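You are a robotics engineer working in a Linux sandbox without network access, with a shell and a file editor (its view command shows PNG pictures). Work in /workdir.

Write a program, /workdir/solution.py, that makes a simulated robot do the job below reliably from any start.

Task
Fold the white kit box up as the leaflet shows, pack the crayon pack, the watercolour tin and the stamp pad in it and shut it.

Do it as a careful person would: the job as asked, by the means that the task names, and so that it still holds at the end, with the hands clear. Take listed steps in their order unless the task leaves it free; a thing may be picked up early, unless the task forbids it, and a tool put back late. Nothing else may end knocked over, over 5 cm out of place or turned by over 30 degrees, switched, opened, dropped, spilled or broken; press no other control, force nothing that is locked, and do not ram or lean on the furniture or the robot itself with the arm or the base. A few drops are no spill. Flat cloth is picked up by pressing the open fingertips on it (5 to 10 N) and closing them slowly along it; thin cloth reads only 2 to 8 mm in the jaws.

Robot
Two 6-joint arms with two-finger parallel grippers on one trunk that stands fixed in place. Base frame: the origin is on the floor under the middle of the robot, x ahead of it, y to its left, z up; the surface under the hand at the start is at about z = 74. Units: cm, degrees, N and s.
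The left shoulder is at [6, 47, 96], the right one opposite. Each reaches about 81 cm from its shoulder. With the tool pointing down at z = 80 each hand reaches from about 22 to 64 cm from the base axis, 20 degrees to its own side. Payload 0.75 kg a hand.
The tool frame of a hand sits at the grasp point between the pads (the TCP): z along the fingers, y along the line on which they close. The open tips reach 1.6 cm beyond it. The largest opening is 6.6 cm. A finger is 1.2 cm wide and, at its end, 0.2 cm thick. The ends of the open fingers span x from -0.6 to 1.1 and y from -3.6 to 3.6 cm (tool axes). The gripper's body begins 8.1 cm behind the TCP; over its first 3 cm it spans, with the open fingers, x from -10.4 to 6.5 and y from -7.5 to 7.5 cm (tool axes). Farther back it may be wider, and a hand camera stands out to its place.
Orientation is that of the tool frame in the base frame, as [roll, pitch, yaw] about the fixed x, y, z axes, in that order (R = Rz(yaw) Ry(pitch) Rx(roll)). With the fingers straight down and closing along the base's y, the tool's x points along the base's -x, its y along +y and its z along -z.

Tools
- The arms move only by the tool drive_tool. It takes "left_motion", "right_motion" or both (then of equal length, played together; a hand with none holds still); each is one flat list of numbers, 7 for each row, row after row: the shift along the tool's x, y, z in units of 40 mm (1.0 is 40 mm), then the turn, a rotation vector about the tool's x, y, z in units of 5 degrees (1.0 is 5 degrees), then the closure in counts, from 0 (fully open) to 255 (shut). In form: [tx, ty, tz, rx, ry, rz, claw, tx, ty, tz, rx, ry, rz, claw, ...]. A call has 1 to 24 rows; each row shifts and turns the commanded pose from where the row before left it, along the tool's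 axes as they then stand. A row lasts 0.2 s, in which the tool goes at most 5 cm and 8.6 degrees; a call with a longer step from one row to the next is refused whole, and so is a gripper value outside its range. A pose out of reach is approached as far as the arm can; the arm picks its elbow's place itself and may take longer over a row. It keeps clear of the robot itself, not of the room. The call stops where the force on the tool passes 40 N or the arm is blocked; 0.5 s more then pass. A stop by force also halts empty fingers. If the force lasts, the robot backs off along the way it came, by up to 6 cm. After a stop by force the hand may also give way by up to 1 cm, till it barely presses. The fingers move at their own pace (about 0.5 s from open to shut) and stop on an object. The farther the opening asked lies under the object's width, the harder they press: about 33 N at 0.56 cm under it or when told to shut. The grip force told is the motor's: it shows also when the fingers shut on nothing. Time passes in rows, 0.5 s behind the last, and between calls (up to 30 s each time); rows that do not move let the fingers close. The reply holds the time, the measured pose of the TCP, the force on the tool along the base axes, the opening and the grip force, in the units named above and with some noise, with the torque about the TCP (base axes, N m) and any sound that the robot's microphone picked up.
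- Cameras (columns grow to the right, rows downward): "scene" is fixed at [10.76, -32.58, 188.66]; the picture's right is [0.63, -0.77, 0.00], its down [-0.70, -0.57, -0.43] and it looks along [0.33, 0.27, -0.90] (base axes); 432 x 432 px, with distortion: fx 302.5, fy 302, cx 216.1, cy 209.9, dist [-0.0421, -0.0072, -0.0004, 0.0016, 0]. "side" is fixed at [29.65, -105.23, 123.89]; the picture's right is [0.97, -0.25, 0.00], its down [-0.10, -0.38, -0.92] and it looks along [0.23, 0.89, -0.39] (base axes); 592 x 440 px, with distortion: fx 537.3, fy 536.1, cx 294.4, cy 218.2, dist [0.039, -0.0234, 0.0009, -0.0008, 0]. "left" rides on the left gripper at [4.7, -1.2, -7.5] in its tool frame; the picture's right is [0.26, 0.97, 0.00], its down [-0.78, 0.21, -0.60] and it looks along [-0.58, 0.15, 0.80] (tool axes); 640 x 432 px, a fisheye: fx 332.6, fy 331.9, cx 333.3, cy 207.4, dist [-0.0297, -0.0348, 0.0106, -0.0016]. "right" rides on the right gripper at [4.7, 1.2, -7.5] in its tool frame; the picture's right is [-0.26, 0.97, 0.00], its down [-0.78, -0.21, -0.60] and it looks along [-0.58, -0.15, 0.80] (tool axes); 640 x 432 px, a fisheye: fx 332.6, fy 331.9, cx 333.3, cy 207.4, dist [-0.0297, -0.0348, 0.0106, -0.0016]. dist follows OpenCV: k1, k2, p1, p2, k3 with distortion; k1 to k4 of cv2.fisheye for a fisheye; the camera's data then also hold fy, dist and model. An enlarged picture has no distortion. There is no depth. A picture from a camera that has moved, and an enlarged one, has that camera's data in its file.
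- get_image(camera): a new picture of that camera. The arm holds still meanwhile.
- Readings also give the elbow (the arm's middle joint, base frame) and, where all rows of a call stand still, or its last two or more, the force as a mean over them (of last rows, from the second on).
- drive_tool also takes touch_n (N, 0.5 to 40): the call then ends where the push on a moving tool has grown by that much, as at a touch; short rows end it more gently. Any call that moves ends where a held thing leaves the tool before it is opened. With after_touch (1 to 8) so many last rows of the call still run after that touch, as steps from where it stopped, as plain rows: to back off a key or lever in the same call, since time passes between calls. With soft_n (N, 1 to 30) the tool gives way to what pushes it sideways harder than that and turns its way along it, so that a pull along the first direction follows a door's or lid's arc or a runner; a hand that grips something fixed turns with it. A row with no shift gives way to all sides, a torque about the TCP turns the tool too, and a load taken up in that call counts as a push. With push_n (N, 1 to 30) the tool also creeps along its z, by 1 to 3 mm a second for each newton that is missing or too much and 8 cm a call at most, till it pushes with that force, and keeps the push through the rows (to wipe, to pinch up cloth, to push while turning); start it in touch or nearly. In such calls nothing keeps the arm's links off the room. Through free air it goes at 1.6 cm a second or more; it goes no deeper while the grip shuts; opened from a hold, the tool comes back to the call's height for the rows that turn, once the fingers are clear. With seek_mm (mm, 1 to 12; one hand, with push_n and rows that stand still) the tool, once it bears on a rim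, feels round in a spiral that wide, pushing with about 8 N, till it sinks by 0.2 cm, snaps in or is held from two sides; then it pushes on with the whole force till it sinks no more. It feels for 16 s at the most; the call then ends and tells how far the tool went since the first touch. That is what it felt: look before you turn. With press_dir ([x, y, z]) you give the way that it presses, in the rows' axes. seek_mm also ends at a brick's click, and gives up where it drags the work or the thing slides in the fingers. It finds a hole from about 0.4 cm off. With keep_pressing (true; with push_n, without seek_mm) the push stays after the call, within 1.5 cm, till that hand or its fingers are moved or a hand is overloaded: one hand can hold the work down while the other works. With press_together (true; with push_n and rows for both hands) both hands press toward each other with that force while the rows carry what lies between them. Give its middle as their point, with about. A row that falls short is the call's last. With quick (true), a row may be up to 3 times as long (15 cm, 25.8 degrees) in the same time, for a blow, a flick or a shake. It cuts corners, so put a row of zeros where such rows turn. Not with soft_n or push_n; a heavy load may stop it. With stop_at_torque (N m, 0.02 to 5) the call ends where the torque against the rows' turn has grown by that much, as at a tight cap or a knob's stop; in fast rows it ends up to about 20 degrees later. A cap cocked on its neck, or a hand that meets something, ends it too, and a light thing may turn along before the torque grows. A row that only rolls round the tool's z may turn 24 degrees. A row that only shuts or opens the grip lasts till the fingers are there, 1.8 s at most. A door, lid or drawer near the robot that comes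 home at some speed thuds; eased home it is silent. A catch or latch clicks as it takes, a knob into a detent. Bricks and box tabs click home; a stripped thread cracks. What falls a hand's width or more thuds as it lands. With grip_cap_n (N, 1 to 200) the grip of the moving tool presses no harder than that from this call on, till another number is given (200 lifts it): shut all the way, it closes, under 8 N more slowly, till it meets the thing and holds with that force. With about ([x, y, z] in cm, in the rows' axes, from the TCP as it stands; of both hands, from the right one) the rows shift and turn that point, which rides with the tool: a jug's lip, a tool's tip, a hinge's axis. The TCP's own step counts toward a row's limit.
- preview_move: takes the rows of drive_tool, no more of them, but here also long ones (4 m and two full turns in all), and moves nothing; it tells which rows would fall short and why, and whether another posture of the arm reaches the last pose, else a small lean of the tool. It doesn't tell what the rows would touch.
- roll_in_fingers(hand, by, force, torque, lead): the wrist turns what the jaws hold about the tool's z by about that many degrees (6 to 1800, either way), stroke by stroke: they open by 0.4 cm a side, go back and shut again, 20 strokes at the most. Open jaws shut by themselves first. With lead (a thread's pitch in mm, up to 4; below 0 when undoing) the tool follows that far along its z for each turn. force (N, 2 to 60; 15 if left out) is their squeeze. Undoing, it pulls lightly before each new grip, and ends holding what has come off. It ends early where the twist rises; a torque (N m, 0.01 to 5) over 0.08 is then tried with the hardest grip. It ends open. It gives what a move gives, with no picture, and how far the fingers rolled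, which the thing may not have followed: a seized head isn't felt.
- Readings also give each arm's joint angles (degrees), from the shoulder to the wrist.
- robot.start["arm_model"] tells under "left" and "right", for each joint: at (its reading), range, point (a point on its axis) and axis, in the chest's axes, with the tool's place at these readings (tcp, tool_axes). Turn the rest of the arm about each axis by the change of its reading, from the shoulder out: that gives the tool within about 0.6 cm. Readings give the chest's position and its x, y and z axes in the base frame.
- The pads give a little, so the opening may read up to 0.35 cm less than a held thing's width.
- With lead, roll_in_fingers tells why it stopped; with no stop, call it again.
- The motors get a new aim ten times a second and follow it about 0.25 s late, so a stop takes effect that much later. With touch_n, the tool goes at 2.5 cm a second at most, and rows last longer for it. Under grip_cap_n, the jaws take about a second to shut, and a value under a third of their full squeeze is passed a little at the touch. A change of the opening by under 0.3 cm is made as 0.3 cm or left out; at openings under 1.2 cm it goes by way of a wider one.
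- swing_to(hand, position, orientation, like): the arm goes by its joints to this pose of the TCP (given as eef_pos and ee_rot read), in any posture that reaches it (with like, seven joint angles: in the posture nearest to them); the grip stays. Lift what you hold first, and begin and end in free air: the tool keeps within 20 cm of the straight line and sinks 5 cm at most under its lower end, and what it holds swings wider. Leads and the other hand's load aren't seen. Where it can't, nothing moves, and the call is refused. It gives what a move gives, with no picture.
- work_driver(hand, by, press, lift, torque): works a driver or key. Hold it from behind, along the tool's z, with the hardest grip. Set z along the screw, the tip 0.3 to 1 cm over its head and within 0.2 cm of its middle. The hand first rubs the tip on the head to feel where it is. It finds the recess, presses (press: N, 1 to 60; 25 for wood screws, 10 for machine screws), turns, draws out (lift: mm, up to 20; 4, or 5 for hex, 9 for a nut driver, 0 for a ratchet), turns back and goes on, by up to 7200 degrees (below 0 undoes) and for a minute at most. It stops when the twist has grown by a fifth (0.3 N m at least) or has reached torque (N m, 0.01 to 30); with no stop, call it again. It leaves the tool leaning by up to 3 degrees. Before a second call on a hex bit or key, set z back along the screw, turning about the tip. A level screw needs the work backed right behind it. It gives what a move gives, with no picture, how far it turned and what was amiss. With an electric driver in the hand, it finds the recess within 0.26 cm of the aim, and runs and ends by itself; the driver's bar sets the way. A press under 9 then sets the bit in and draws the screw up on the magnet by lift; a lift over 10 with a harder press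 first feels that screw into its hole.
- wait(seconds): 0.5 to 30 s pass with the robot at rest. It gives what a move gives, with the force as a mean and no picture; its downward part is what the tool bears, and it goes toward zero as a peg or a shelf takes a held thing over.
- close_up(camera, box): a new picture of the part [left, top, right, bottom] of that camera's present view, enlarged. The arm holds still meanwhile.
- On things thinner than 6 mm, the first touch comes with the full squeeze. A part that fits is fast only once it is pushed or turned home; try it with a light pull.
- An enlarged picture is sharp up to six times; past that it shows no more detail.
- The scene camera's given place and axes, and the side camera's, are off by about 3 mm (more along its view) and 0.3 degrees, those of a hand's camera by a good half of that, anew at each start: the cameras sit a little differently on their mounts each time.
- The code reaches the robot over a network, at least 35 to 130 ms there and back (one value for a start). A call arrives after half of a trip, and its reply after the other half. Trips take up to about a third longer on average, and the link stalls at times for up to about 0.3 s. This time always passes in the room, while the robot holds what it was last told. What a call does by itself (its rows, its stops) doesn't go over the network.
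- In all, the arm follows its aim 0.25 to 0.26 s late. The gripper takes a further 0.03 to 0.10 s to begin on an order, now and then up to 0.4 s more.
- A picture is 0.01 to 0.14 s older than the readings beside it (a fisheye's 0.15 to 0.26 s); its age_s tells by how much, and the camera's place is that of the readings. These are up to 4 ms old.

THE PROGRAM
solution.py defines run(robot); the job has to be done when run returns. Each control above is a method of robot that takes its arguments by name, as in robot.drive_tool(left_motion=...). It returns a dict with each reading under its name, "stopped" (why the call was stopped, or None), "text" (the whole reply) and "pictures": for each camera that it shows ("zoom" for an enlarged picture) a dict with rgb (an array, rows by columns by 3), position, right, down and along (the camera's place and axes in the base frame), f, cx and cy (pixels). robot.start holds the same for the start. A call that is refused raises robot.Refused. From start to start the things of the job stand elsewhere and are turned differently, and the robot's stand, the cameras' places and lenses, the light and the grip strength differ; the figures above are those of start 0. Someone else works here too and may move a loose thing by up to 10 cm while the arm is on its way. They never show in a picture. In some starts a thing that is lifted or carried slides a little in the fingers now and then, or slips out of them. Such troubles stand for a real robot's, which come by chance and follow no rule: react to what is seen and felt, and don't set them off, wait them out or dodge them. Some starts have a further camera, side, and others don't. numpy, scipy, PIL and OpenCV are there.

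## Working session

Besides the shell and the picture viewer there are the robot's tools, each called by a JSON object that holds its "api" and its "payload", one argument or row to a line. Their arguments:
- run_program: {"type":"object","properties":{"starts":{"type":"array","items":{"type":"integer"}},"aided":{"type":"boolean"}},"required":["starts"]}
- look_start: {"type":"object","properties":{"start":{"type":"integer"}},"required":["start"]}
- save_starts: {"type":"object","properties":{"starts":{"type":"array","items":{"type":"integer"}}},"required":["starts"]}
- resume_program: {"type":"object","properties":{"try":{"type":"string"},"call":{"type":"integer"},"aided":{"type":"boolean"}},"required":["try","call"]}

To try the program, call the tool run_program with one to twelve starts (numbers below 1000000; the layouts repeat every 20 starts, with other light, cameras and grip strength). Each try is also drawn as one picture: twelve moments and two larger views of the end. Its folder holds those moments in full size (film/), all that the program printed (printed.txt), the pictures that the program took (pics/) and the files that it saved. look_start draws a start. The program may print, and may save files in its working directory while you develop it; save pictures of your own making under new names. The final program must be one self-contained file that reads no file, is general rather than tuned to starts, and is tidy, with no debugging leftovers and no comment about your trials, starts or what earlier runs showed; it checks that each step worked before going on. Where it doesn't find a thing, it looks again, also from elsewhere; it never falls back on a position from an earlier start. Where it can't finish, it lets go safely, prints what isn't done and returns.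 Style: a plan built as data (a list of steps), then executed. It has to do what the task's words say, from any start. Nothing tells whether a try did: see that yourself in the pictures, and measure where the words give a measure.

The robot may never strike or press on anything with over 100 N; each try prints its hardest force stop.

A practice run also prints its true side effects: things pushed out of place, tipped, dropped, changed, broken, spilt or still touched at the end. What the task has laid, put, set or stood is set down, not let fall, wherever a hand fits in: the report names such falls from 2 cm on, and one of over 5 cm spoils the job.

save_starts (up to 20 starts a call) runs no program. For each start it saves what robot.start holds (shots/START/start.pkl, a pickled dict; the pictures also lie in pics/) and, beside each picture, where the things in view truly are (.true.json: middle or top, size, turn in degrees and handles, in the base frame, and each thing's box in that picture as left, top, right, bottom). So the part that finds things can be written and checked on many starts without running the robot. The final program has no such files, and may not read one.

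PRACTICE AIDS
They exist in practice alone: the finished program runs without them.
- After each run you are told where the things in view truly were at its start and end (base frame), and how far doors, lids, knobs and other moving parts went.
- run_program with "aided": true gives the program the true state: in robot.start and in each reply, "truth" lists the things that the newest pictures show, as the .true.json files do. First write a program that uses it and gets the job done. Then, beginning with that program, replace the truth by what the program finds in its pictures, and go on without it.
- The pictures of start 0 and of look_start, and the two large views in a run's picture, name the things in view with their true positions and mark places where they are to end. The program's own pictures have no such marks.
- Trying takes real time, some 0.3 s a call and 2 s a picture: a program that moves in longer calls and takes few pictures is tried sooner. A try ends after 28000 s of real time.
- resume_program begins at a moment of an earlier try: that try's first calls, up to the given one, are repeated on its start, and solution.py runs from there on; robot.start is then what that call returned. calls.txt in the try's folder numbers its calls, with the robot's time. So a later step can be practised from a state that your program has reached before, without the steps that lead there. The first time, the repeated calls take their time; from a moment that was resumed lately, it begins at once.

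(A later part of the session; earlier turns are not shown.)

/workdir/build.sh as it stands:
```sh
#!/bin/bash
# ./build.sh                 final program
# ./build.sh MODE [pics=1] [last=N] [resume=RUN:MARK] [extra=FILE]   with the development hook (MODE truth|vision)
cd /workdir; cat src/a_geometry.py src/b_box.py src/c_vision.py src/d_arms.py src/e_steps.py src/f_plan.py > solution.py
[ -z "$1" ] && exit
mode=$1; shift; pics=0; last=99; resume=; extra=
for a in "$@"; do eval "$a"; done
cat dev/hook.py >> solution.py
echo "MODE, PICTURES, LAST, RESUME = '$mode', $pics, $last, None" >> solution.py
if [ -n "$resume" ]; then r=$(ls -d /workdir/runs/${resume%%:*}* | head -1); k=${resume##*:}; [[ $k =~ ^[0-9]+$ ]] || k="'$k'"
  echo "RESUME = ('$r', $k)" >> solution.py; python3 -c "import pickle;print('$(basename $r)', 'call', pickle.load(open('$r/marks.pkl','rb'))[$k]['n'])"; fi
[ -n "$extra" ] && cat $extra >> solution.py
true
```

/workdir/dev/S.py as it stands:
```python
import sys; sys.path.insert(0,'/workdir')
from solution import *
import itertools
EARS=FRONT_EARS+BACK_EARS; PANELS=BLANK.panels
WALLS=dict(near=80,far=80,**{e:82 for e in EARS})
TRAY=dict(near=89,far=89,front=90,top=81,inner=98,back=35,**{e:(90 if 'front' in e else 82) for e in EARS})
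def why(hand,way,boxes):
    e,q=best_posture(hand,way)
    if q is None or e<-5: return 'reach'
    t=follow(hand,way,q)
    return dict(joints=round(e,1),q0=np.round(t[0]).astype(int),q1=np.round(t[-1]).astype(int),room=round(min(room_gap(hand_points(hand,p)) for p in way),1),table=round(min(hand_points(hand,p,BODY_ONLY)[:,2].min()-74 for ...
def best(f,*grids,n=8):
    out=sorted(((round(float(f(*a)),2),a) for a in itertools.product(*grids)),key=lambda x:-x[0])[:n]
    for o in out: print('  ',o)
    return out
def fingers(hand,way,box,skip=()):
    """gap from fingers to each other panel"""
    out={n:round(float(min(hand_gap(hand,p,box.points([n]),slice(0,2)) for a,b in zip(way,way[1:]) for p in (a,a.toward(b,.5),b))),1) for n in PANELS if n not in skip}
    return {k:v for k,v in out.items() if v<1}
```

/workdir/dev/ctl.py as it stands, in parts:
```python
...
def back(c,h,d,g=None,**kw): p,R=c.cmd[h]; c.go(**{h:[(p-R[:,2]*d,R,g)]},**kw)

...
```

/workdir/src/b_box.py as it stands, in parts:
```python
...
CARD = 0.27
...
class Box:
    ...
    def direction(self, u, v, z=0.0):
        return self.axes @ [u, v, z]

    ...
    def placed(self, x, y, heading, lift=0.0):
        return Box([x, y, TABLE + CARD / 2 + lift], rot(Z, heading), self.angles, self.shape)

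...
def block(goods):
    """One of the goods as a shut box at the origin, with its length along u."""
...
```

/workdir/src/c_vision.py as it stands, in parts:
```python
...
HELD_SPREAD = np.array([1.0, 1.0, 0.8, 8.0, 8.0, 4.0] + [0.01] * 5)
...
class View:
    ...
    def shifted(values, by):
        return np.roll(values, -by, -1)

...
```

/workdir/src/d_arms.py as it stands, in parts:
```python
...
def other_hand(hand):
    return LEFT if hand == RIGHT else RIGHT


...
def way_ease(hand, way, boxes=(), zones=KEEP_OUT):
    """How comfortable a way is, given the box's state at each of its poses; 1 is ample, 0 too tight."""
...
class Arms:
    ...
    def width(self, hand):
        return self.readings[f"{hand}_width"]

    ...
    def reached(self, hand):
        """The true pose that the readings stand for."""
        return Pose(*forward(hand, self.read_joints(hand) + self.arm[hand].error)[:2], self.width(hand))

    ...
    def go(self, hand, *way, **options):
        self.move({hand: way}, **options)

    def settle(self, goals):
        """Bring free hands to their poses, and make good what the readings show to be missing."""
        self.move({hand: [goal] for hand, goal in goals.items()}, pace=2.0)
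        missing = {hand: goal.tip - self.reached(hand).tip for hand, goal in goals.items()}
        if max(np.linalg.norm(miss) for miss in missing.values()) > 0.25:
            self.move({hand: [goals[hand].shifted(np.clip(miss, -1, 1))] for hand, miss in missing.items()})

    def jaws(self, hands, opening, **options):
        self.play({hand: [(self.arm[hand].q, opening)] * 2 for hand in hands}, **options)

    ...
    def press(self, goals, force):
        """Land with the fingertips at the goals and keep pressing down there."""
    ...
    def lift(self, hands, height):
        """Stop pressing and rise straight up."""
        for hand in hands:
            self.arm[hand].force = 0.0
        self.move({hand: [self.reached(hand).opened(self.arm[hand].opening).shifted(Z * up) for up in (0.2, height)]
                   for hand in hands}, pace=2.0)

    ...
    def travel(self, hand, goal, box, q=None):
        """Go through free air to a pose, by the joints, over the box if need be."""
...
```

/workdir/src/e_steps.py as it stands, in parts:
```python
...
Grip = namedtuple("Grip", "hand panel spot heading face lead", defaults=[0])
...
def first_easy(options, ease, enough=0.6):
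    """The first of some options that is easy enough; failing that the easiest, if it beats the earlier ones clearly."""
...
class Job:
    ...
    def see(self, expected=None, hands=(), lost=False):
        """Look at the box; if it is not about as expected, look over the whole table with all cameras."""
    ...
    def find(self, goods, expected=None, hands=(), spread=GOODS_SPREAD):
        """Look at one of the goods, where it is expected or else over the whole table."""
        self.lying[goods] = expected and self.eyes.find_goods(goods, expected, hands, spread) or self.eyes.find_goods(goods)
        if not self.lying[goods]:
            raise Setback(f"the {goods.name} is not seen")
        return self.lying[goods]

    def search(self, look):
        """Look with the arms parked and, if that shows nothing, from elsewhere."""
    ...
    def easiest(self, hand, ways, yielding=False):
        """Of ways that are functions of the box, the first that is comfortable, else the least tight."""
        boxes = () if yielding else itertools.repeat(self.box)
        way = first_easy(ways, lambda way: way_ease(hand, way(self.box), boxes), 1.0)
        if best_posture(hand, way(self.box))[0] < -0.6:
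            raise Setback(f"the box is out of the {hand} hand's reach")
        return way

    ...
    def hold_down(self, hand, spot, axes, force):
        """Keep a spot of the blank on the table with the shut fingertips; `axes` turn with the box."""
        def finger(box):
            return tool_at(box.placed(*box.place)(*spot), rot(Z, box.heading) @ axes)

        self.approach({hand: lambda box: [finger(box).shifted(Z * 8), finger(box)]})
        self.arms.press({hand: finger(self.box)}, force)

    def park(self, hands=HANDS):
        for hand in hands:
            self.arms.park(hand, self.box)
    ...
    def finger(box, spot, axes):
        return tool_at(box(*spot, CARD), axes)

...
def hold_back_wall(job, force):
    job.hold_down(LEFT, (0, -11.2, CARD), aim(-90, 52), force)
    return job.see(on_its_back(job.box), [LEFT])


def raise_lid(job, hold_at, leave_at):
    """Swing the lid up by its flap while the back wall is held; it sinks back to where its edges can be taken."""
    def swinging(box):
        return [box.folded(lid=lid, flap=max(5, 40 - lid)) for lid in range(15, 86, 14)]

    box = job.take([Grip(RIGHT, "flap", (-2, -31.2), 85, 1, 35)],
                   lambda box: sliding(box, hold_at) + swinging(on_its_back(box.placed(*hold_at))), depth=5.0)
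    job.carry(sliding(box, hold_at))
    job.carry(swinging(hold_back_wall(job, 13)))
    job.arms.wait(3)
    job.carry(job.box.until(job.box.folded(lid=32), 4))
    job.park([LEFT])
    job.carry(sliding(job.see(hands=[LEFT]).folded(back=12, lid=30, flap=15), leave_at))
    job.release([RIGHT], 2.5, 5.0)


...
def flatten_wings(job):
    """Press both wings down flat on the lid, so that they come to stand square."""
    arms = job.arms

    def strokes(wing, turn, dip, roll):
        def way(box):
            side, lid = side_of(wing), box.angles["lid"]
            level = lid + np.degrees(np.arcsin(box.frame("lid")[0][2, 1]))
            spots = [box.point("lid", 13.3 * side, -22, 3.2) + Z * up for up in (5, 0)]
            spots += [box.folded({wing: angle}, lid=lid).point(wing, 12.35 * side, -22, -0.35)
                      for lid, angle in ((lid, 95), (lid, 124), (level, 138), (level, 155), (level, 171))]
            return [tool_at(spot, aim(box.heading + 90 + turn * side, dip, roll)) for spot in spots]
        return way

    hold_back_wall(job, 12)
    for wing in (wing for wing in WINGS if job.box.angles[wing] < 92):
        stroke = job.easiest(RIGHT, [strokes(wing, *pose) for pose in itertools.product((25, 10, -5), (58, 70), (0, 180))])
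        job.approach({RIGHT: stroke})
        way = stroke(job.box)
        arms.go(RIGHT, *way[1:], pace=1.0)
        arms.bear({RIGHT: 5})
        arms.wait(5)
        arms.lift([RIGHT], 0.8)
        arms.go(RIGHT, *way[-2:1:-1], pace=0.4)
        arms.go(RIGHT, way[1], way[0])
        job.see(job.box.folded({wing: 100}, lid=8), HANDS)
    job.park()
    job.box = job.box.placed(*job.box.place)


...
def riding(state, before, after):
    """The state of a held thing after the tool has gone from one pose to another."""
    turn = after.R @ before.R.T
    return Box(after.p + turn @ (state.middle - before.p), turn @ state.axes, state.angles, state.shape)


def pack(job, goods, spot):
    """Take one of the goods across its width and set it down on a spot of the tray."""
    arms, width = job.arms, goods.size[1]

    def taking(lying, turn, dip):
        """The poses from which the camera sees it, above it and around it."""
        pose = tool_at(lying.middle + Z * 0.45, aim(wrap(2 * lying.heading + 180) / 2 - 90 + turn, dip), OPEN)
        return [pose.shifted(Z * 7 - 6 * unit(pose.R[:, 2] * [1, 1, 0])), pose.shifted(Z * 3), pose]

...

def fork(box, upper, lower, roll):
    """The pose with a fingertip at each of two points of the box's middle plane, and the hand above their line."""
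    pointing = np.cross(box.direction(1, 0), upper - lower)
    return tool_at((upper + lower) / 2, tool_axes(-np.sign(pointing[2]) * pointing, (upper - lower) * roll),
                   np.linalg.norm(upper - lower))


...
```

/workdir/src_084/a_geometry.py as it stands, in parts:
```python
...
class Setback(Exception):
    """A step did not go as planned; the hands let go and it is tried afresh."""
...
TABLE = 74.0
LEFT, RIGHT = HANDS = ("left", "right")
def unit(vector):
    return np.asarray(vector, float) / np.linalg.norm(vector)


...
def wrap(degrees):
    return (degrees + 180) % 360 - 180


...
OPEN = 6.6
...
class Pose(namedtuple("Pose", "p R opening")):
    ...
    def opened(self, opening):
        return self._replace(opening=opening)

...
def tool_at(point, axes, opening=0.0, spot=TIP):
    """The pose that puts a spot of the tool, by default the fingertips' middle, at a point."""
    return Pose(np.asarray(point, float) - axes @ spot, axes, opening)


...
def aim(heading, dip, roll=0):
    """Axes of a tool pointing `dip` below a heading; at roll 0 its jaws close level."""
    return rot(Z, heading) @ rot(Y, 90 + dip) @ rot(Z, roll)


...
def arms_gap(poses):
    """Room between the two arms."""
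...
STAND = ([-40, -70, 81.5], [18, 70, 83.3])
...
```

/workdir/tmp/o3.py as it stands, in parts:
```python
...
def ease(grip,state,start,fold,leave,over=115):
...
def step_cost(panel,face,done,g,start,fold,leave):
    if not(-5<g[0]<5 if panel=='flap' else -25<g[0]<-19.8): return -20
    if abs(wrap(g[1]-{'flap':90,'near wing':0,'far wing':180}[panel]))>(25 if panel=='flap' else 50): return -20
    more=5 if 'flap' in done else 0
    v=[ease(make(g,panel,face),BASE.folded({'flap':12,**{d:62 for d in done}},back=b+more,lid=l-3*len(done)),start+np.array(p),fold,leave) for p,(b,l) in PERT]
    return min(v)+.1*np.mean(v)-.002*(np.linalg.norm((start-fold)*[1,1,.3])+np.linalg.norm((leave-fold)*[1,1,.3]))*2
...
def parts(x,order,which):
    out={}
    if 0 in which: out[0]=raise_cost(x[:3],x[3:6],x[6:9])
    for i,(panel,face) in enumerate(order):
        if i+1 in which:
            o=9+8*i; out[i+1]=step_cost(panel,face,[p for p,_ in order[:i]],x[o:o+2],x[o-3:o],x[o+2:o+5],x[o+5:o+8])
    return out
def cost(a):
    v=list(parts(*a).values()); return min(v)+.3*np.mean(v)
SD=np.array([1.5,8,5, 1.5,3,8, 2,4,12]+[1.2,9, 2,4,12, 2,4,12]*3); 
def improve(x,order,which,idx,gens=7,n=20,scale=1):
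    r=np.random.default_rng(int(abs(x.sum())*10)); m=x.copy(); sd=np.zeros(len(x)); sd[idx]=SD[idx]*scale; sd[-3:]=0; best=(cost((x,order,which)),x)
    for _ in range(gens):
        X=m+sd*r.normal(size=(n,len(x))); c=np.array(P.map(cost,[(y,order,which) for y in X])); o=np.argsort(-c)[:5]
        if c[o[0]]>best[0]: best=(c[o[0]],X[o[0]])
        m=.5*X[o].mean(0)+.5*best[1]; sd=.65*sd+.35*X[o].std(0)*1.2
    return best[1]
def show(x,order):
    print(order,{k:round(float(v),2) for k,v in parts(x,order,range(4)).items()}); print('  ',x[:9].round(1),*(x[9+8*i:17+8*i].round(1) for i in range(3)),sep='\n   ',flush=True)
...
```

```bash
cd /workdir; cat > tmp/o5.py <<'E'
import sys; sys.path.insert(0,'tmp')
from o4 import *
import o4,o3
if __name__=='__main__':
    np.set_printoptions(suppress=True); o3.P=o4.P=Pool(2)
    order=[('far wing',-1),('flap',1),('near wing',1)]
    x=np.array([-4.5,88,52,40,3,3, 41,-22,-29, -22.5,134,43,-14,-22, 43,-8,-12, -2,90,42,-3,0, 38,-7,22, -23,46,41,-5,14, 40,0,-3],float); show(x,order)
    for rnd in range(3):
        for k in range(3):
            c=parts(x,order,[k,k+1])
            if min(c.values())<1.0: x=improve(x,order,[k,k+1],np.arange(max(0,1+8*k) if k else 0,14+8*k),gens=9,n=28,scale=.7 if rnd==0 else .45)
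        show(x,order)
E
time python3 tmp/o5.py
```

```text
[('far wing', -1), ('flap', 1), ('near wing', 1)] {0: 0.84, 1: -0.04, 2: 1.04, 3: -0.1}
  
   [ -4.5  88.   52.   40.    3.    3.   41.  -22.  -29. ]
   [-22.5 134.   43.  -14.  -22.   43.   -8.  -12. ]
   [-2. 90. 42. -3.  0. 38. -7. 22.]
   [-23.  46.  41.  -5.  14.  40.   0.  -3.]
[('far wing', -1), ('flap', 1), ('near wing', 1)] {0: 0.97, 1: 0.98, 2: 1.02, 3: 0.88}
  
   [ -5.   96.8  51.   36.1   1.8   2.5  42.9 -26.8 -29.8]
   [-23.8 130.3  45.6 -14.5 -13.3  41.8  -9.3 -15.6]
   [ -3.4  90.7  37.6 -14.    6.3  38.7  -6.3  34.7]
   [-21.2  25.7  39.9  -8.6  26.9  40.    0.   -3. ]
[('far wing', -1), ('flap', 1), ('near wing', 1)] {0: 0.97, 1: 1.01, 2: 1.0, 3: 0.91}
  
   [ -4.9  87.   51.3  36.4   1.6   0.1  42.7 -27.9 -28.3]
   [-24.7 131.9  45.9 -11.2 -11.7  41.8  -9.3 -15.6]
   [ -3.6  89.6  40.2 -17.    9.2  38.   -7.2  37.5]
   [-23.5  26.3  40.4  -7.9  24.8  40.    0.   -3. ]
[('far wing', -1), ('flap', 1), ('near wing', 1)] {0: 0.97, 1: 1.01, 2: 0.99, 3: 0.95}
  
   [ -4.9  87.   51.3  36.4   1.6   0.1  42.7 -27.9 -28.3]
   [-24.7 131.9  45.9 -11.2 -11.7  41.8  -9.3 -15.6]
   [ -3.2  91.4  38.8 -18.7   0.3  38.8  -7.   35.6]
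   [-24.7  26.3  40.7  -7.   23.8  40.    0.   -3. ]
real	1m35.047s
user	2m48.158s
sys	0m0.181s
```

```bash
cd /workdir; sed -i 's/-5<g\[0\]<5/-4<g[0]<4/g; s/-25<g\[0\]<-19.8/-24<g[0]<-19.8/' tmp/o3.py; python3 - <<'E'
p='/workdir/tmp/o3.py'; s=open(p).read()
s=s.replace("return min(v)+.3*np.mean(v)","x=a[0]; pl=np.array([x[3:6],x[6:9]]+[x[o:o+3] for i in range(3) for o in (11+8*i,14+8*i)])\n    return min(v)+.3*np.mean(v)-.03*np.maximum(-18-pl[:,1],0).sum()-.01*np.maximum(abs(pl[:,2])-28,0).sum()-.03*np.maximum(38-pl[:,0],0).sum()")
open(p,'w').write(s)
p='/workdir/tmp/o5.py'; s=open(p).read()
s=s.replace("[-4.5,88,52,40,3,3, 41,-22,-29, -22.5,134,43,-14,-22, 43,-8,-12, -2,90,42,-3,0, 38,-7,22, -23,46,41,-5,14, 40,0,-3]","[-3.8,87,51,38,2,1, 41,-19,-29, -23,132,45,-11,-13, 42,-9,-14, -3,90,40,-10,3, 39,-7,28, -23.5,32,40.5,-7,22, 40,0,-3]").replace("<1.0:","<1.1:")
open(p,'w').write(s)
E
time python3 tmp/o5.py
```

```text
[('far wing', -1), ('flap', 1), ('near wing', 1)] {0: 0.81, 1: 0.64, 2: 1.05, 3: 0.64}
  
   [ -3.8  87.   51.   38.    2.    1.   41.  -19.  -29. ]
   [-23. 132.  45. -11. -13.  42.  -9. -14.]
   [ -3.  90.  40. -10.   3.  39.  -7.  28.]
   [-23.5  32.   40.5  -7.   22.   40.    0.   -3. ]
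[('far wing', -1), ('flap', 1), ('near wing', 1)] {0: 0.81, 1: 0.73, 2: 1.02, 3: 0.91}
  
   [ -3.4  83.9  51.   39.2   3.   -1.7  40.7 -15.  -32.3]
   [-21.  130.7  44.5 -10.8 -10.   41.5  -8.2  -8.4]
   [  0.5  91.3  38.8 -14.4  -1.9  37.7 -10.2  39.7]
   [-23.5  25.2  38.9  -5.5  28.1  40.    0.   -3. ]
[('far wing', -1), ('flap', 1), ('near wing', 1)] {0: 0.88, 1: 0.76, 2: 1.03, 3: 0.92}
  
   [ -2.   92.9  50.5  39.4   3.   -2.9  41.5 -11.2 -26.6]
   [-21.2 130.7  41.5  -9.6 -11.   40.9 -10.1 -10.6]
   [ -0.6  89.4  39.2 -13.8  -4.6  38.  -11.1  36. ]
   [-23.7  23.   39.4  -9.6  28.   40.    0.   -3. ]
[('far wing', -1), ('flap', 1), ('near wing', 1)] {0: 0.88, 1: 0.76, 2: 0.97, 3: 0.96}
  
   [ -2.   92.9  50.5  39.4   3.   -2.9  41.5 -11.2 -26.6]
   [-20.5 131.6  41.6 -10.7 -10.4  40.8 -11.3 -10.9]
   [ -1.2  91.6  40.  -13.8 -23.7  38.  -12.6  36.2]
   [-22.8  24.   39.1  -8.6  30.9  40.    0.   -3. ]
real	2m5.574s
user	3m40.518s
sys	0m0.202s
```

View /workdir/start0/pics/000_scene.png

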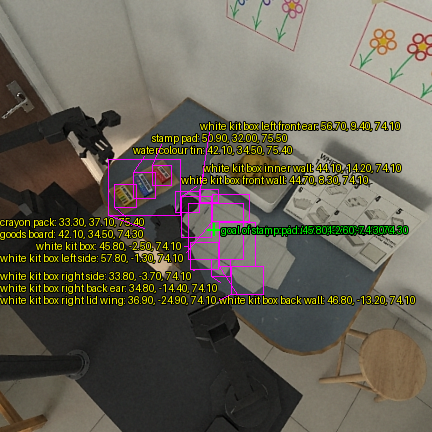

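```bash
cd /workdir; for s in 1 6; do echo "#### $s"; sed -n '/== mark 17 /,$p' runs/086_start$s/out.txt | cut -c1-210 | head -24; done; python3 dev/T.py 086_5 17 'back,lid,flap,NW,FW'
```

```text
#### 1
== mark 17 call 882 t 1084
== shut the lid
[886] 1090s approach: [40.   1.8 74.1] th -11 up [0. 0.]  ## off [0.5 0.2 1.1] 7d front+6 top-16 inner-100 back+7
  [894] TXT stopped in row 3 (left hand): the force on the tool passed its limit at 44 N (the readings are from after the stop); the commanded pose is now the measured one
shut the lid: stopped in row 3 (left hand): the force on the tool passed its limit at 44 N 
[904] 1106s <lambda>: [39.9  1.3 74.1] th -11 up [-0.  0.] back=23 lid=9 NBE=88 FBE=89 ## off [ 0.6 -0.  -0.1] 1d top-22 inner-106
[908] 1112s approach: [39.9  1.3 74.1] th -11 up [0. 0.] back=19 lid=3 NBE=91 FBE=92 ## off [ 0.6 -0.1 -0.2] 1d top-22 inner-106 near-6
[916] 1121s approach: [39.9  1.3 74.1] th -11 up [0. 0.] back=22 lid=9 NBE=88 | L [-0.   7.6  5.9] e[-0.  -0.2 -0. ] F[ 3  1 21] w0.0 ## off [ 0.7 -0.1 -0.1] 1d top-22 inner-106 near-7
[923] 1140s raise_back: [39.9  1.3 74.1] th -11 up [0. 0.] back=35 lid=21 far=91 | L [0.  7.5 5.7] e[-0.  -0.2 -0. ] F[ 2  1 21] w0.0 ## off [ 0.7 -0.1  0. ] 0d top-22 inner-106 near-8
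[927] 1142s approach: [39.9  1.3 74.1] th -11 up [0. 0.]  | L [0.  7.6 5.7] e[-0.  -0.2 -0. ] F[ 1  0 20] w0.0 ## off [ 0.6 -0.1  0. ] 1d top-22 inner-106 near-8
[932] 1148s shut_lid: [39.9  1.3 74.1] th -11 up [-0.  0.] back=90 lid=51 near=83 NBE=92 | L [0.4 7.8 6. ] e[-0.  -0.2 -0. ] F[ 1  0 20] w0.0 | R [ 0.1 -6.2  6.6] e[0.  0.  0.1] F[ 0 -2 -5] w6.59 ## off [ 0.6 -
[937] 1151s shut_lid: [40.6  3.4 74.1] th -9 up [-0. -0.] lid=25 flap=72 near=91 NFE=85 | L [-0.2  4.3 16.6] e[ 0.4  1.  -0.8] F[ 2  6 -6] w2.67 | R [ 0.1 -8.   8.2] e[0.5 0.4 1.6] F[ -2 -10   6] w6.59 ## off [
[942] 1156s shut_lid: [42.1 10.3 74.1] th -11 up [ 0. -0.] back=58 lid=19 flap=64 | L [-0.  -7.9 16.5] e[ 0.   0.1 -0.2] F[ 3 -1  3] w2.75 | R [  0.  -15.    8.2] e[0.5 0.5 1.7] F[ 1 -1  0] w6.59 ## off [ 0.7 -
[945] 1162s shut_lid: [42.1 10.3 74.1] th -11 up [ 0. -0.]  | R [ -0.  -14.8   8.2] e[0.4 0.5 1.7] F[-1 -1  1] w6.59 ## off [ 0.6 -0.3  0. ] 0d top-17 inner+14 flap+15
[948] 1164s shut_lid: [42.1 10.3 74.1] th -11 up [ 0. -0.] flap=104 ## off [ 1.1  0.5 -1.8] 11d top-17 inner+21 back-21 lid+24 NW+8
[951] 1165s shut_lid: [42.1 10.3 74.1] th -11 up [ 0. -0.] flap=99 ## off [ 1.2  0.7 -2.8] 18d front-7 top-17 inner+21 back-34 lid+29 NW+10
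[954] 1170s shut_lid: [42.1 10.3 74.1] th -11 up [-0. -0.] flap=53 | R [  0.1 -17.8   5.7] e[0.4 0.  1.8] F[0 0 0] w6.59 ## off [ 0.9  0.1 -2.6] 18d front-13 top-17 inner+21 back-28 lid+11
[957] 1173s shut_lid: [42.1 10.3 74.1] th -11 up [-0. -0.] flap=2 NFE=77 | R [  0.2 -17.9   5.6] e[0.4 0.  1.8] F[ 1 -1  1] w6.59 ## off [ 1.   0.1 -2.6] 18d front-13 top-17 inner+21 back-29 lid+22
[960] 1176s shut_lid: [42.1 10.3 74.1] th -11 up [-0. -0.] flap=63 | R [ -0.  -17.6   5.6] e[0.4 0.  1.8] F[ 1 -1  0] w6.59 ## off [ 0.9 -0.1 -2.5] 17d front-13 top-17 inner+21 back-26 lid+8
[965] 1182s shut_lid: [42.1 10.3 74.1] th -11 up [ 0. -0.] back=53 FW=95 | R [ -0.4 -16.4   4.4] e[-0.1 -0.  -0.2] F[-4 -7  1] w6.59 ## off [ 0.7 -0.4 -1.9] 13d front-13 top-17 inner+21 back-17
[977] 1207s carry_out: [42.1 10.3 74.1] th -11 up [-0.  0.] back=41 lid=26 NFE=90 FW=98 ## off [ 0.6 -0.4  0. ] 0d top-24 inner+21
[981] 1214s approach: [42.1 10.3 74.1] th -11 up [0. 0.] back=45 flap=61 ## off [ 0.6 -0.4  0. ] 0d top-24 inner+21
[989] 1224s approach: [42.1 10.3 74.1] th -11 up [-0.  0.] back=41 lid=21 flap=63 FW=101 | L [-0.1  7.6  5.6] e[-0.1 -0.3 -0. ] F[-2 -1 20] w0.0 ## off [ 0.6 -0.4  0.1] 1d top-24 inner+21
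[994] 1230s shut_lid: [42.1 10.3 74.1] th -11 up [0. 0.] back=90 lid=50 | L [-0.2  7.4  5.7] e[-0.1 -0.3 -0.1] F[ 2 -1 21] w0.0 | R [-0.  -6.4  6.4] e[-0.  -0.  -0.1] F[-2 -4 -1] w6.59 ## off [ 0.6 -0.3  0. ] 1
#### 6
== mark 17 call 849 t 1022
== shut the lid
[853] 1026s approach: [40.4  1.7 74.1] th -10 up [-0.  0.]  ## off [-0.1  0.5  1.2] 8d top-11 inner+20 back+9 NFE-11
[861] 1035s approach: [40.4  1.7 74.2] th -10 up [-0. -0.] lid=8 | L [0.2 8.5 3.3] e[-0.   0.  -0.1] F[ 5 -1 17] w0.0 ## off [-0.2  0.3  1.6] 5d top-11 inner+20 lid+8 near+6 NFE-7
[865] 1036s approach: [40.4  1.7 74.1] th -10 up [0. 0.] back=15 NW=102 | L [0.1 8.3 3.2] e[-0.  -0.  -0.1] F[ 3 -1 20] w0.0 ## off [-0.1  0.4  1.7] 5d top-11 inner+20 lid+8 flap+6
[872] 1054s raise_back: [40.5  1.8 74.1] th -9 up [0. 0.] back=33 lid=19 near=91 NW=99 far=91 | L [0.  8.3 4.1] e[-0.   0.1 -0.1] F[ 0  2 18] w0.0 ## off [-0.1  0.5  0.9] 5d top-11 inner+20
[876] 1056s approach: [40.5  1.8 74.1] th -9 up [0. 0.]  | L [-0.   8.3  4.2] e[-0.   0.1 -0.1] F[ 1  1 19] w0.0 ## off [0.  0.5 0.8] 5d top-11 inner+20
[881] 1062s shut_lid: [40.5  1.9 74.1] th -9 up [-0.  0.] back=91 lid=34 flap=51 NBE=97 FBE=97 | L [-0.4  8.1  4.7] e[-0.   0.2 -0.1] F[ 0  2 20] w0.0 | R [ 1.1 -6.1  8.2] e[ 0.9 -0.3  0.2] F[ 1 -8 -1] w6.61 ##
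[886] 1066s shut_lid: [41.6  8.7 74.2] th -9 up [-0.  0.] front=93 back=68 lid=21 NFE=84 NBE=93 FFE=87 FBE=93 | L [ 0.2 -4.9 20.4] e[ 0.   0.  -0.3] F[-11   9  -4] w2.73 | R [  0.6 -12.4   9.1] e[0.3 0.3 1. ] F
shut the lid: a way is beyond the left arm's joints
[899] 1084s <lambda>: [41.6  9.  74.1] th -9 up [-0.  0.] front=90 back=32 lid=19 NFE=90 FFE=90 ## off [-0.2  0.2  0. ] 1d top-11 inner+20
[903] 1090s approach: [41.6  9.  74.1] th -9 up [-0.  0.] back=37 ## off [-0.   0.7  1.2] 9d top-11 inner+20 back+6
[914] 1103s approach: [41.6  9.  74.1] th -9 up [0. 0.] back=43 | L [-0.6  8.2 -2.2] e[-0.9  0.3 -1.6] F[-6  3  5] w0.0 ## off [-0.   0.7  1.1] 8d top-11 inner+20
[919] 1108s shut_lid: [41.7  9.2 74.1] th -9 up [-0.  0.] back=87 lid=45 near=96 far=94 | L [-0.5  8.8  0.2] e[-0.9  0.5 -1.6] F[-8  4 11] w0.0 | R [ 0.2 -6.8  6.5] e[ 0.1 -0.1 -0.1] F[-1 -2 -5] w6.58 ## off [-
[924] 1112s shut_lid: [42.5 12.9 74.1] th -9 up [ 0. -0.] front=93 back=77 lid=24 flap=54 near=91 NFE=87 far=91 | L [-0.1  3.  17. ] e[ 0.1  0.  -0. ] F[-6  3 -4] w2.75 | R [ 0.2 -8.9  7.9] e[0.4 0.3 0.8] F[ 0 
[928] 1116s shut_lid: [43.5 18.2 74.2] th -9 up [0. 0.] front=90 back=58 lid=8 flap=89 ## off [-0.4 -0.3  1.6] 12d top-11 inner+20 back+37 lid+72
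[931] 1122s shut_lid: [43.5 18.2 74.1] th -9 up [-0. -0.] back=53 lid=18 flap=64 ## off [-1.1 -4.9  2.3] 7d top-11 inner+20 back+50 lid+60 flap+40
[934] 1125s shut_lid: [43.5 18.2 74.1] th -9 up [ 0. -0.]  | L [0.2 4.1 7.9] e[ 0.  -0.  -0.3] F[ 0 -1  3] w2.75 ## off [-1.1 -4.8  2.3] 7d top-11 inner+20 back+50 lid+56 flap+40
[937] 1127s shut_lid: [43.5 18.2 74.1] th -9 up [-0. -0.]  | L [0.3 4.5 6.8] e[ 0.2  0.  -0.2] F[ 1 -1  3] w2.75 ## off [-1.1 -4.7  2.3] 7d top-11 inner+20 back+50 lid+60 flap+35 ## weak 36/51
[940] 1132s shut_lid: [43.5 18.2 74.1] th -9 up [-0. -0.]  | L [0.1 5.5 7. ] e[ 0.  -0.  -0.1] F[-9  5  0] w4.26 ## off [-1.  -4.6  2.3] 7d top-11 inner+20 back+50 lid+61 flap+31
[943] 1134s shut_lid: [43.5 18.2 74.1] th -9 up [0. 0.]  | L [0.1 5.8 5.5] e[ 0.  -0.  -0.1] F[2 0 3] w4.55 ## off [-1.  -4.5  2.3] 7d top-11 inner+20 back+50 lid+66 flap+26
[946] 1137s shut_lid: [43.5 18.2 74.1] th -9 up [-0.  0.] flap=88 NFE=90 | L [0.1 5.7 4. ] e[ 0.   0.1 -0.1] F[3 1 3] w3.86 ## off [-1.  -4.4  2.3] 7d top-11 inner+20 back+50 lid+62
[951] 1143s shut_lid: [43.5 18.2 74.1] th -9 up [0. 0.]  | L [-0.5  6.   2.9] e[-0.5  0.3 -1.2] F[ 1 -1  3] w3.86 ## off [-1.  -4.6  2.3] 6d top-11 inner+20 back+51 lid+61
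[963] 1168s carry_out: [43.5 18.2 74.1] th -9 up [-0.  0.] back=17 flap=64 FW=94 ## off [-0.3 -0.  -0. ] 0d top-11 inner+20 lid+30 flap-8 NBE+17Traceback (most recent call last):
  File "/workdir/dev/T.py", line 5, in <module>
    LONG={v:k for k,v in S.SHORT.items()}
                         ^^^^^^^
AttributeError: module 'sol' has no attribute 'SHORT'
```

```bash
cd /workdir; python3 - <<'E'
p='src/e_steps.py'; s=open(p).read()
def rep(a,b,cnt=1):
    global s
    assert s.count(a)>=1,a
    s=s.replace(a,b)
rep('''        boxes = () if yielding else itertools.repeat(self.box)
        way = first_easy(ways, lambda way: way_ease(hand, way(self.box), boxes), 1.0)
''','''        def ease(way):
            other = {other_hand(hand): self.arms.pose(other_hand(hand))}
            return min(way_ease(hand, way(self.box), () if yielding else itertools.repeat(self.box)),
                       *(arms_gap({hand: pose, **other}) - 1.5 for pose in way(self.box)))

        way = first_easy(ways, ease, 1.0)
''')
rep('''        self.arms.press({hand: finger(self.box)}, force)
''','''        self.arms.press({hand: finger(self.box)}, force)
        if abs(self.arms.reached(hand).tip - finger(self.box).tip)[2] > 1.6:
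            raise Setback(f"the {hand} fingers miss the spot that they are to hold down")
''')
rep('''job.hold_down(LEFT, (0, -11.2, CARD), aim(-90, 52), force)''','''job.hold_down(LEFT, (0, -11.2, CARD), aim(-90, 50), force)''')
rep('''Grip(RIGHT, "flap", (-2, -31.2), 85, 1, 35)''','''Grip(RIGHT, "flap", (-2, -31.2), 92, 1, 35)''')
rep('''itertools.product((25, 10, -5), (58, 70), (0, 180))''','''itertools.product((10, -5, 25, -20), (70, 58, 80), (180, 0))''')
a=s.index('def pack(job'); b=s.index('def fork(')
s=s[:a]+'''def check_carried(job, goods):
    if abs(job.arms.width(LEFT) - goods.size[1]) > 0.5:
        raise Setback(f"the hand does not hold the {goods.name}")


def set_down(job, goods, pose):
    """Lower one of the goods to a pose, let go of it there and rise."""
    arms = job.arms
    arms.settle({LEFT: pose.shifted(Z * (TABLE + 8.6 - pose.tip[2]))})
    arms.go(LEFT, pose.shifted(Z * 1.5), pace=1.5)
    arms.settle({LEFT: pose})
    check_carried(job, goods)
    arms.jaws([LEFT], goods.size[1] + 0.8, grip_cap_n=200)
    arms.lift([LEFT], 9)


def pack(job, goods, spot):
    """Take one of the goods across its width and set it down on a spot of the tray, or else put it back."""
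    arms = job.arms

    def taking(lying, turn, dip):
        """The poses from which the camera sees it, above it and around it."""
        tip = np.maximum(lying.middle + Z * 0.45, [-np.inf, -np.inf, TABLE + 1.0])
        pose = tool_at(tip, aim(wrap(2 * lying.heading + 180) / 2 - 90 + turn, dip), OPEN)
        return [pose.shifted(Z * 7 - 6 * unit(pose.R[:, 2] * [1, 1, 0])), pose.shifted(Z * 3), pose]

    def placing(box, dip):
        pose = tool_at(box(*spot) + Z * 0.5, aim(box.heading - 90, dip))
        return [pose.shifted(Z * (8 - spot[2])), pose]

    lying = job.search(lambda: job.find(goods))
    for _ in range(3):
        turn, dip = first_easy(itertools.product((0, 180), (74, 66, 82, 58)), lambda option: way_ease(
            LEFT, taking(lying, *option) + placing(job.box, option[1]), zones=[STAND]), 1.0)
        arms.travel(LEFT, taking(lying, turn, dip)[0], job.box)
        before, lying = lying, job.find(goods, lying, [LEFT])
        if np.linalg.norm(lying.middle - before.middle) < 1.0:
            break
    _, above, around = taking(lying, turn, dip)
    arms.settle({LEFT: above})
    arms.go(LEFT, arms.pose(LEFT).shifted(around.p - above.p), pace=0.6)
    arms.jaws([LEFT], 0.0, grip_cap_n=11)
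    taken, job.lying[goods] = arms.reached(LEFT), None
    try:
        check_carried(job, goods)
        arms.go(LEFT, arms.pose(LEFT).shifted(Z * 7.5), placing(job.box, dip)[0])
        check_carried(job, goods)
        box = job.see()
        carried = job.find(goods, riding(lying, taken, arms.reached(LEFT)), [LEFT], HELD_SPREAD)
        set_down(job, goods, placing(box, dip)[1].shifted((arms.reached(LEFT).tip - carried.middle) * [1, 1, 0]))
    except Setback:
        job.lying[goods] = None
        if arms.arm[LEFT].opening == 0 and arms.width(LEFT) > 1:
            arms.go(LEFT, arms.pose(LEFT).shifted(Z * (TABLE + 8.6 - arms.pose(LEFT).tip[2])))
            set_down(job, goods, around.opened(0.0))
        raise
    arms.go(LEFT, arms.pose(LEFT).shifted(box.direction(0, 6)))
    job.find(goods, block(goods).placed(*box(*spot)[:2], box.heading - 90, spot[2]), [LEFT])


'''+s[b:]
open(p,'w').write(s)
E
grep -n "def shut_lid" -A60 src/e_steps.py | head -5; ./build.sh vision;  python3 dev/T.py 086_5 17 'back,lid,flap,NW,FW'; python3 dev/T.py 086_1 17 'back,lid,flap,NW,FW' 985-1200
```

```text
677:def shut_lid(job):
678-    """The right jaws span back wall and lid and tilt them up; the left jaws span lid and flap and tuck it in."""
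679-    arms = job.arms
680-
681-    def pushes(roll):
## 086_5 back lid flap NW FW
1052 appr 20 6 63 98 99 |
1060 appr 26 9(-1) 63 98 100 | L-0.6 7.5 5.5
1067 rais 33 21 63 96 100 | L-0.6 7.5 5.5
1071 appr 35 21 63 96 100 | L-0.6 7.6 5.5
1076 shut 90 49 63 98 100 | L-0.9 7.5 5.3 R-0.5 -6.3 6.4 w6.6
1081 shut 90 49 63 96 100 | R-0.4 -6.2 6.6 w6.6
1086 shut 90 52 101 96 100 | L0.1 3.3 13.6 w2.8 R-0.4 -6.2 6.7 w6.6
1089 shut 89 70 104 98 100 | L-0.0 5.2 9.4 w2.8 R-0.4 -6.3 6.8 w6.6
1092 shut 89 76 103 98 100 | L-0.0 5.6 7.9 w2.8 R-0.4 -6.3 6.8 w6.6
1095 shut 89(81) 81 101 98 100 | L-0.1 5.8 6.8 w2.8 R-0.4 -6.3 6.8 w6.6
1098 shut 89(81) 80 95 98 100 | L-0.2 6.6 7.2 w4.1 R-0.4 -6.4 6.9 w6.6
1101 shut 89(81) 87 92 98 100 | L-0.2 6.7 5.4 w4.4 R-0.3 -6.4 6.9 w6.6
1104 shut 89(80) 93 87 98 100 | L-0.0 6.6 3.9 w3.8 R-0.3 -6.3 7.0 w6.6
1109 shut 89(80) 93 87 98 100 | L-0.1 6.6 3.6 w3.9 R-0.6 -6.2 5.9 w6.6
1121 carr 87 94 85 96 98 |
## 086_1 back lid flap NW FW
989 appr 41 21 63 99 101 | L0.6 7.3 5.6
994 shut 90 50 63 99 101 | L0.5 7.3 5.6 R0.7 -6.5 6.5 w6.6
999 shut 88 23 75 99 101 | L1.2 3.5 17.7 w2.7 R0.8 -9.0 8.0 w6.6
1003 shut 63(87) 13(99) 114(100) 99 101 | L0.8 -8.2 18.5 w2.7 R0.9 -14.6 8.0 w6.6
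1006 shut 59(91) 20(73) 104 99 101 | R0.8 -14.5 8.0 w6.6
1009 shut 59(95) 20(73) 104 99 101 | R0.8 -14.5 8.0 w6.6
1012 shut 59(101) 20(74) 99 99 101 | R0.8 -14.5 8.0 w6.6
1015 shut 59(102) 20(73) 95 99 101 | R0.8 -14.5 7.9 w6.6
1018 shut 59(102) 20(73) 90 99 101 | R0.8 -14.5 7.9 w6.6
1021 shut 59(102) 20(80) 88 99 101 | L0.9 0.5 4.1 w3.9 R0.8 -14.5 7.9 w6.6
1026 shut 57(104) 22(72) 88 99 100 | L1.0 0.5 4.0 w3.8 R0.5 -14.4 6.4 w6.6
1039 carr 116 22(63) 66(92) 99 100 |
```

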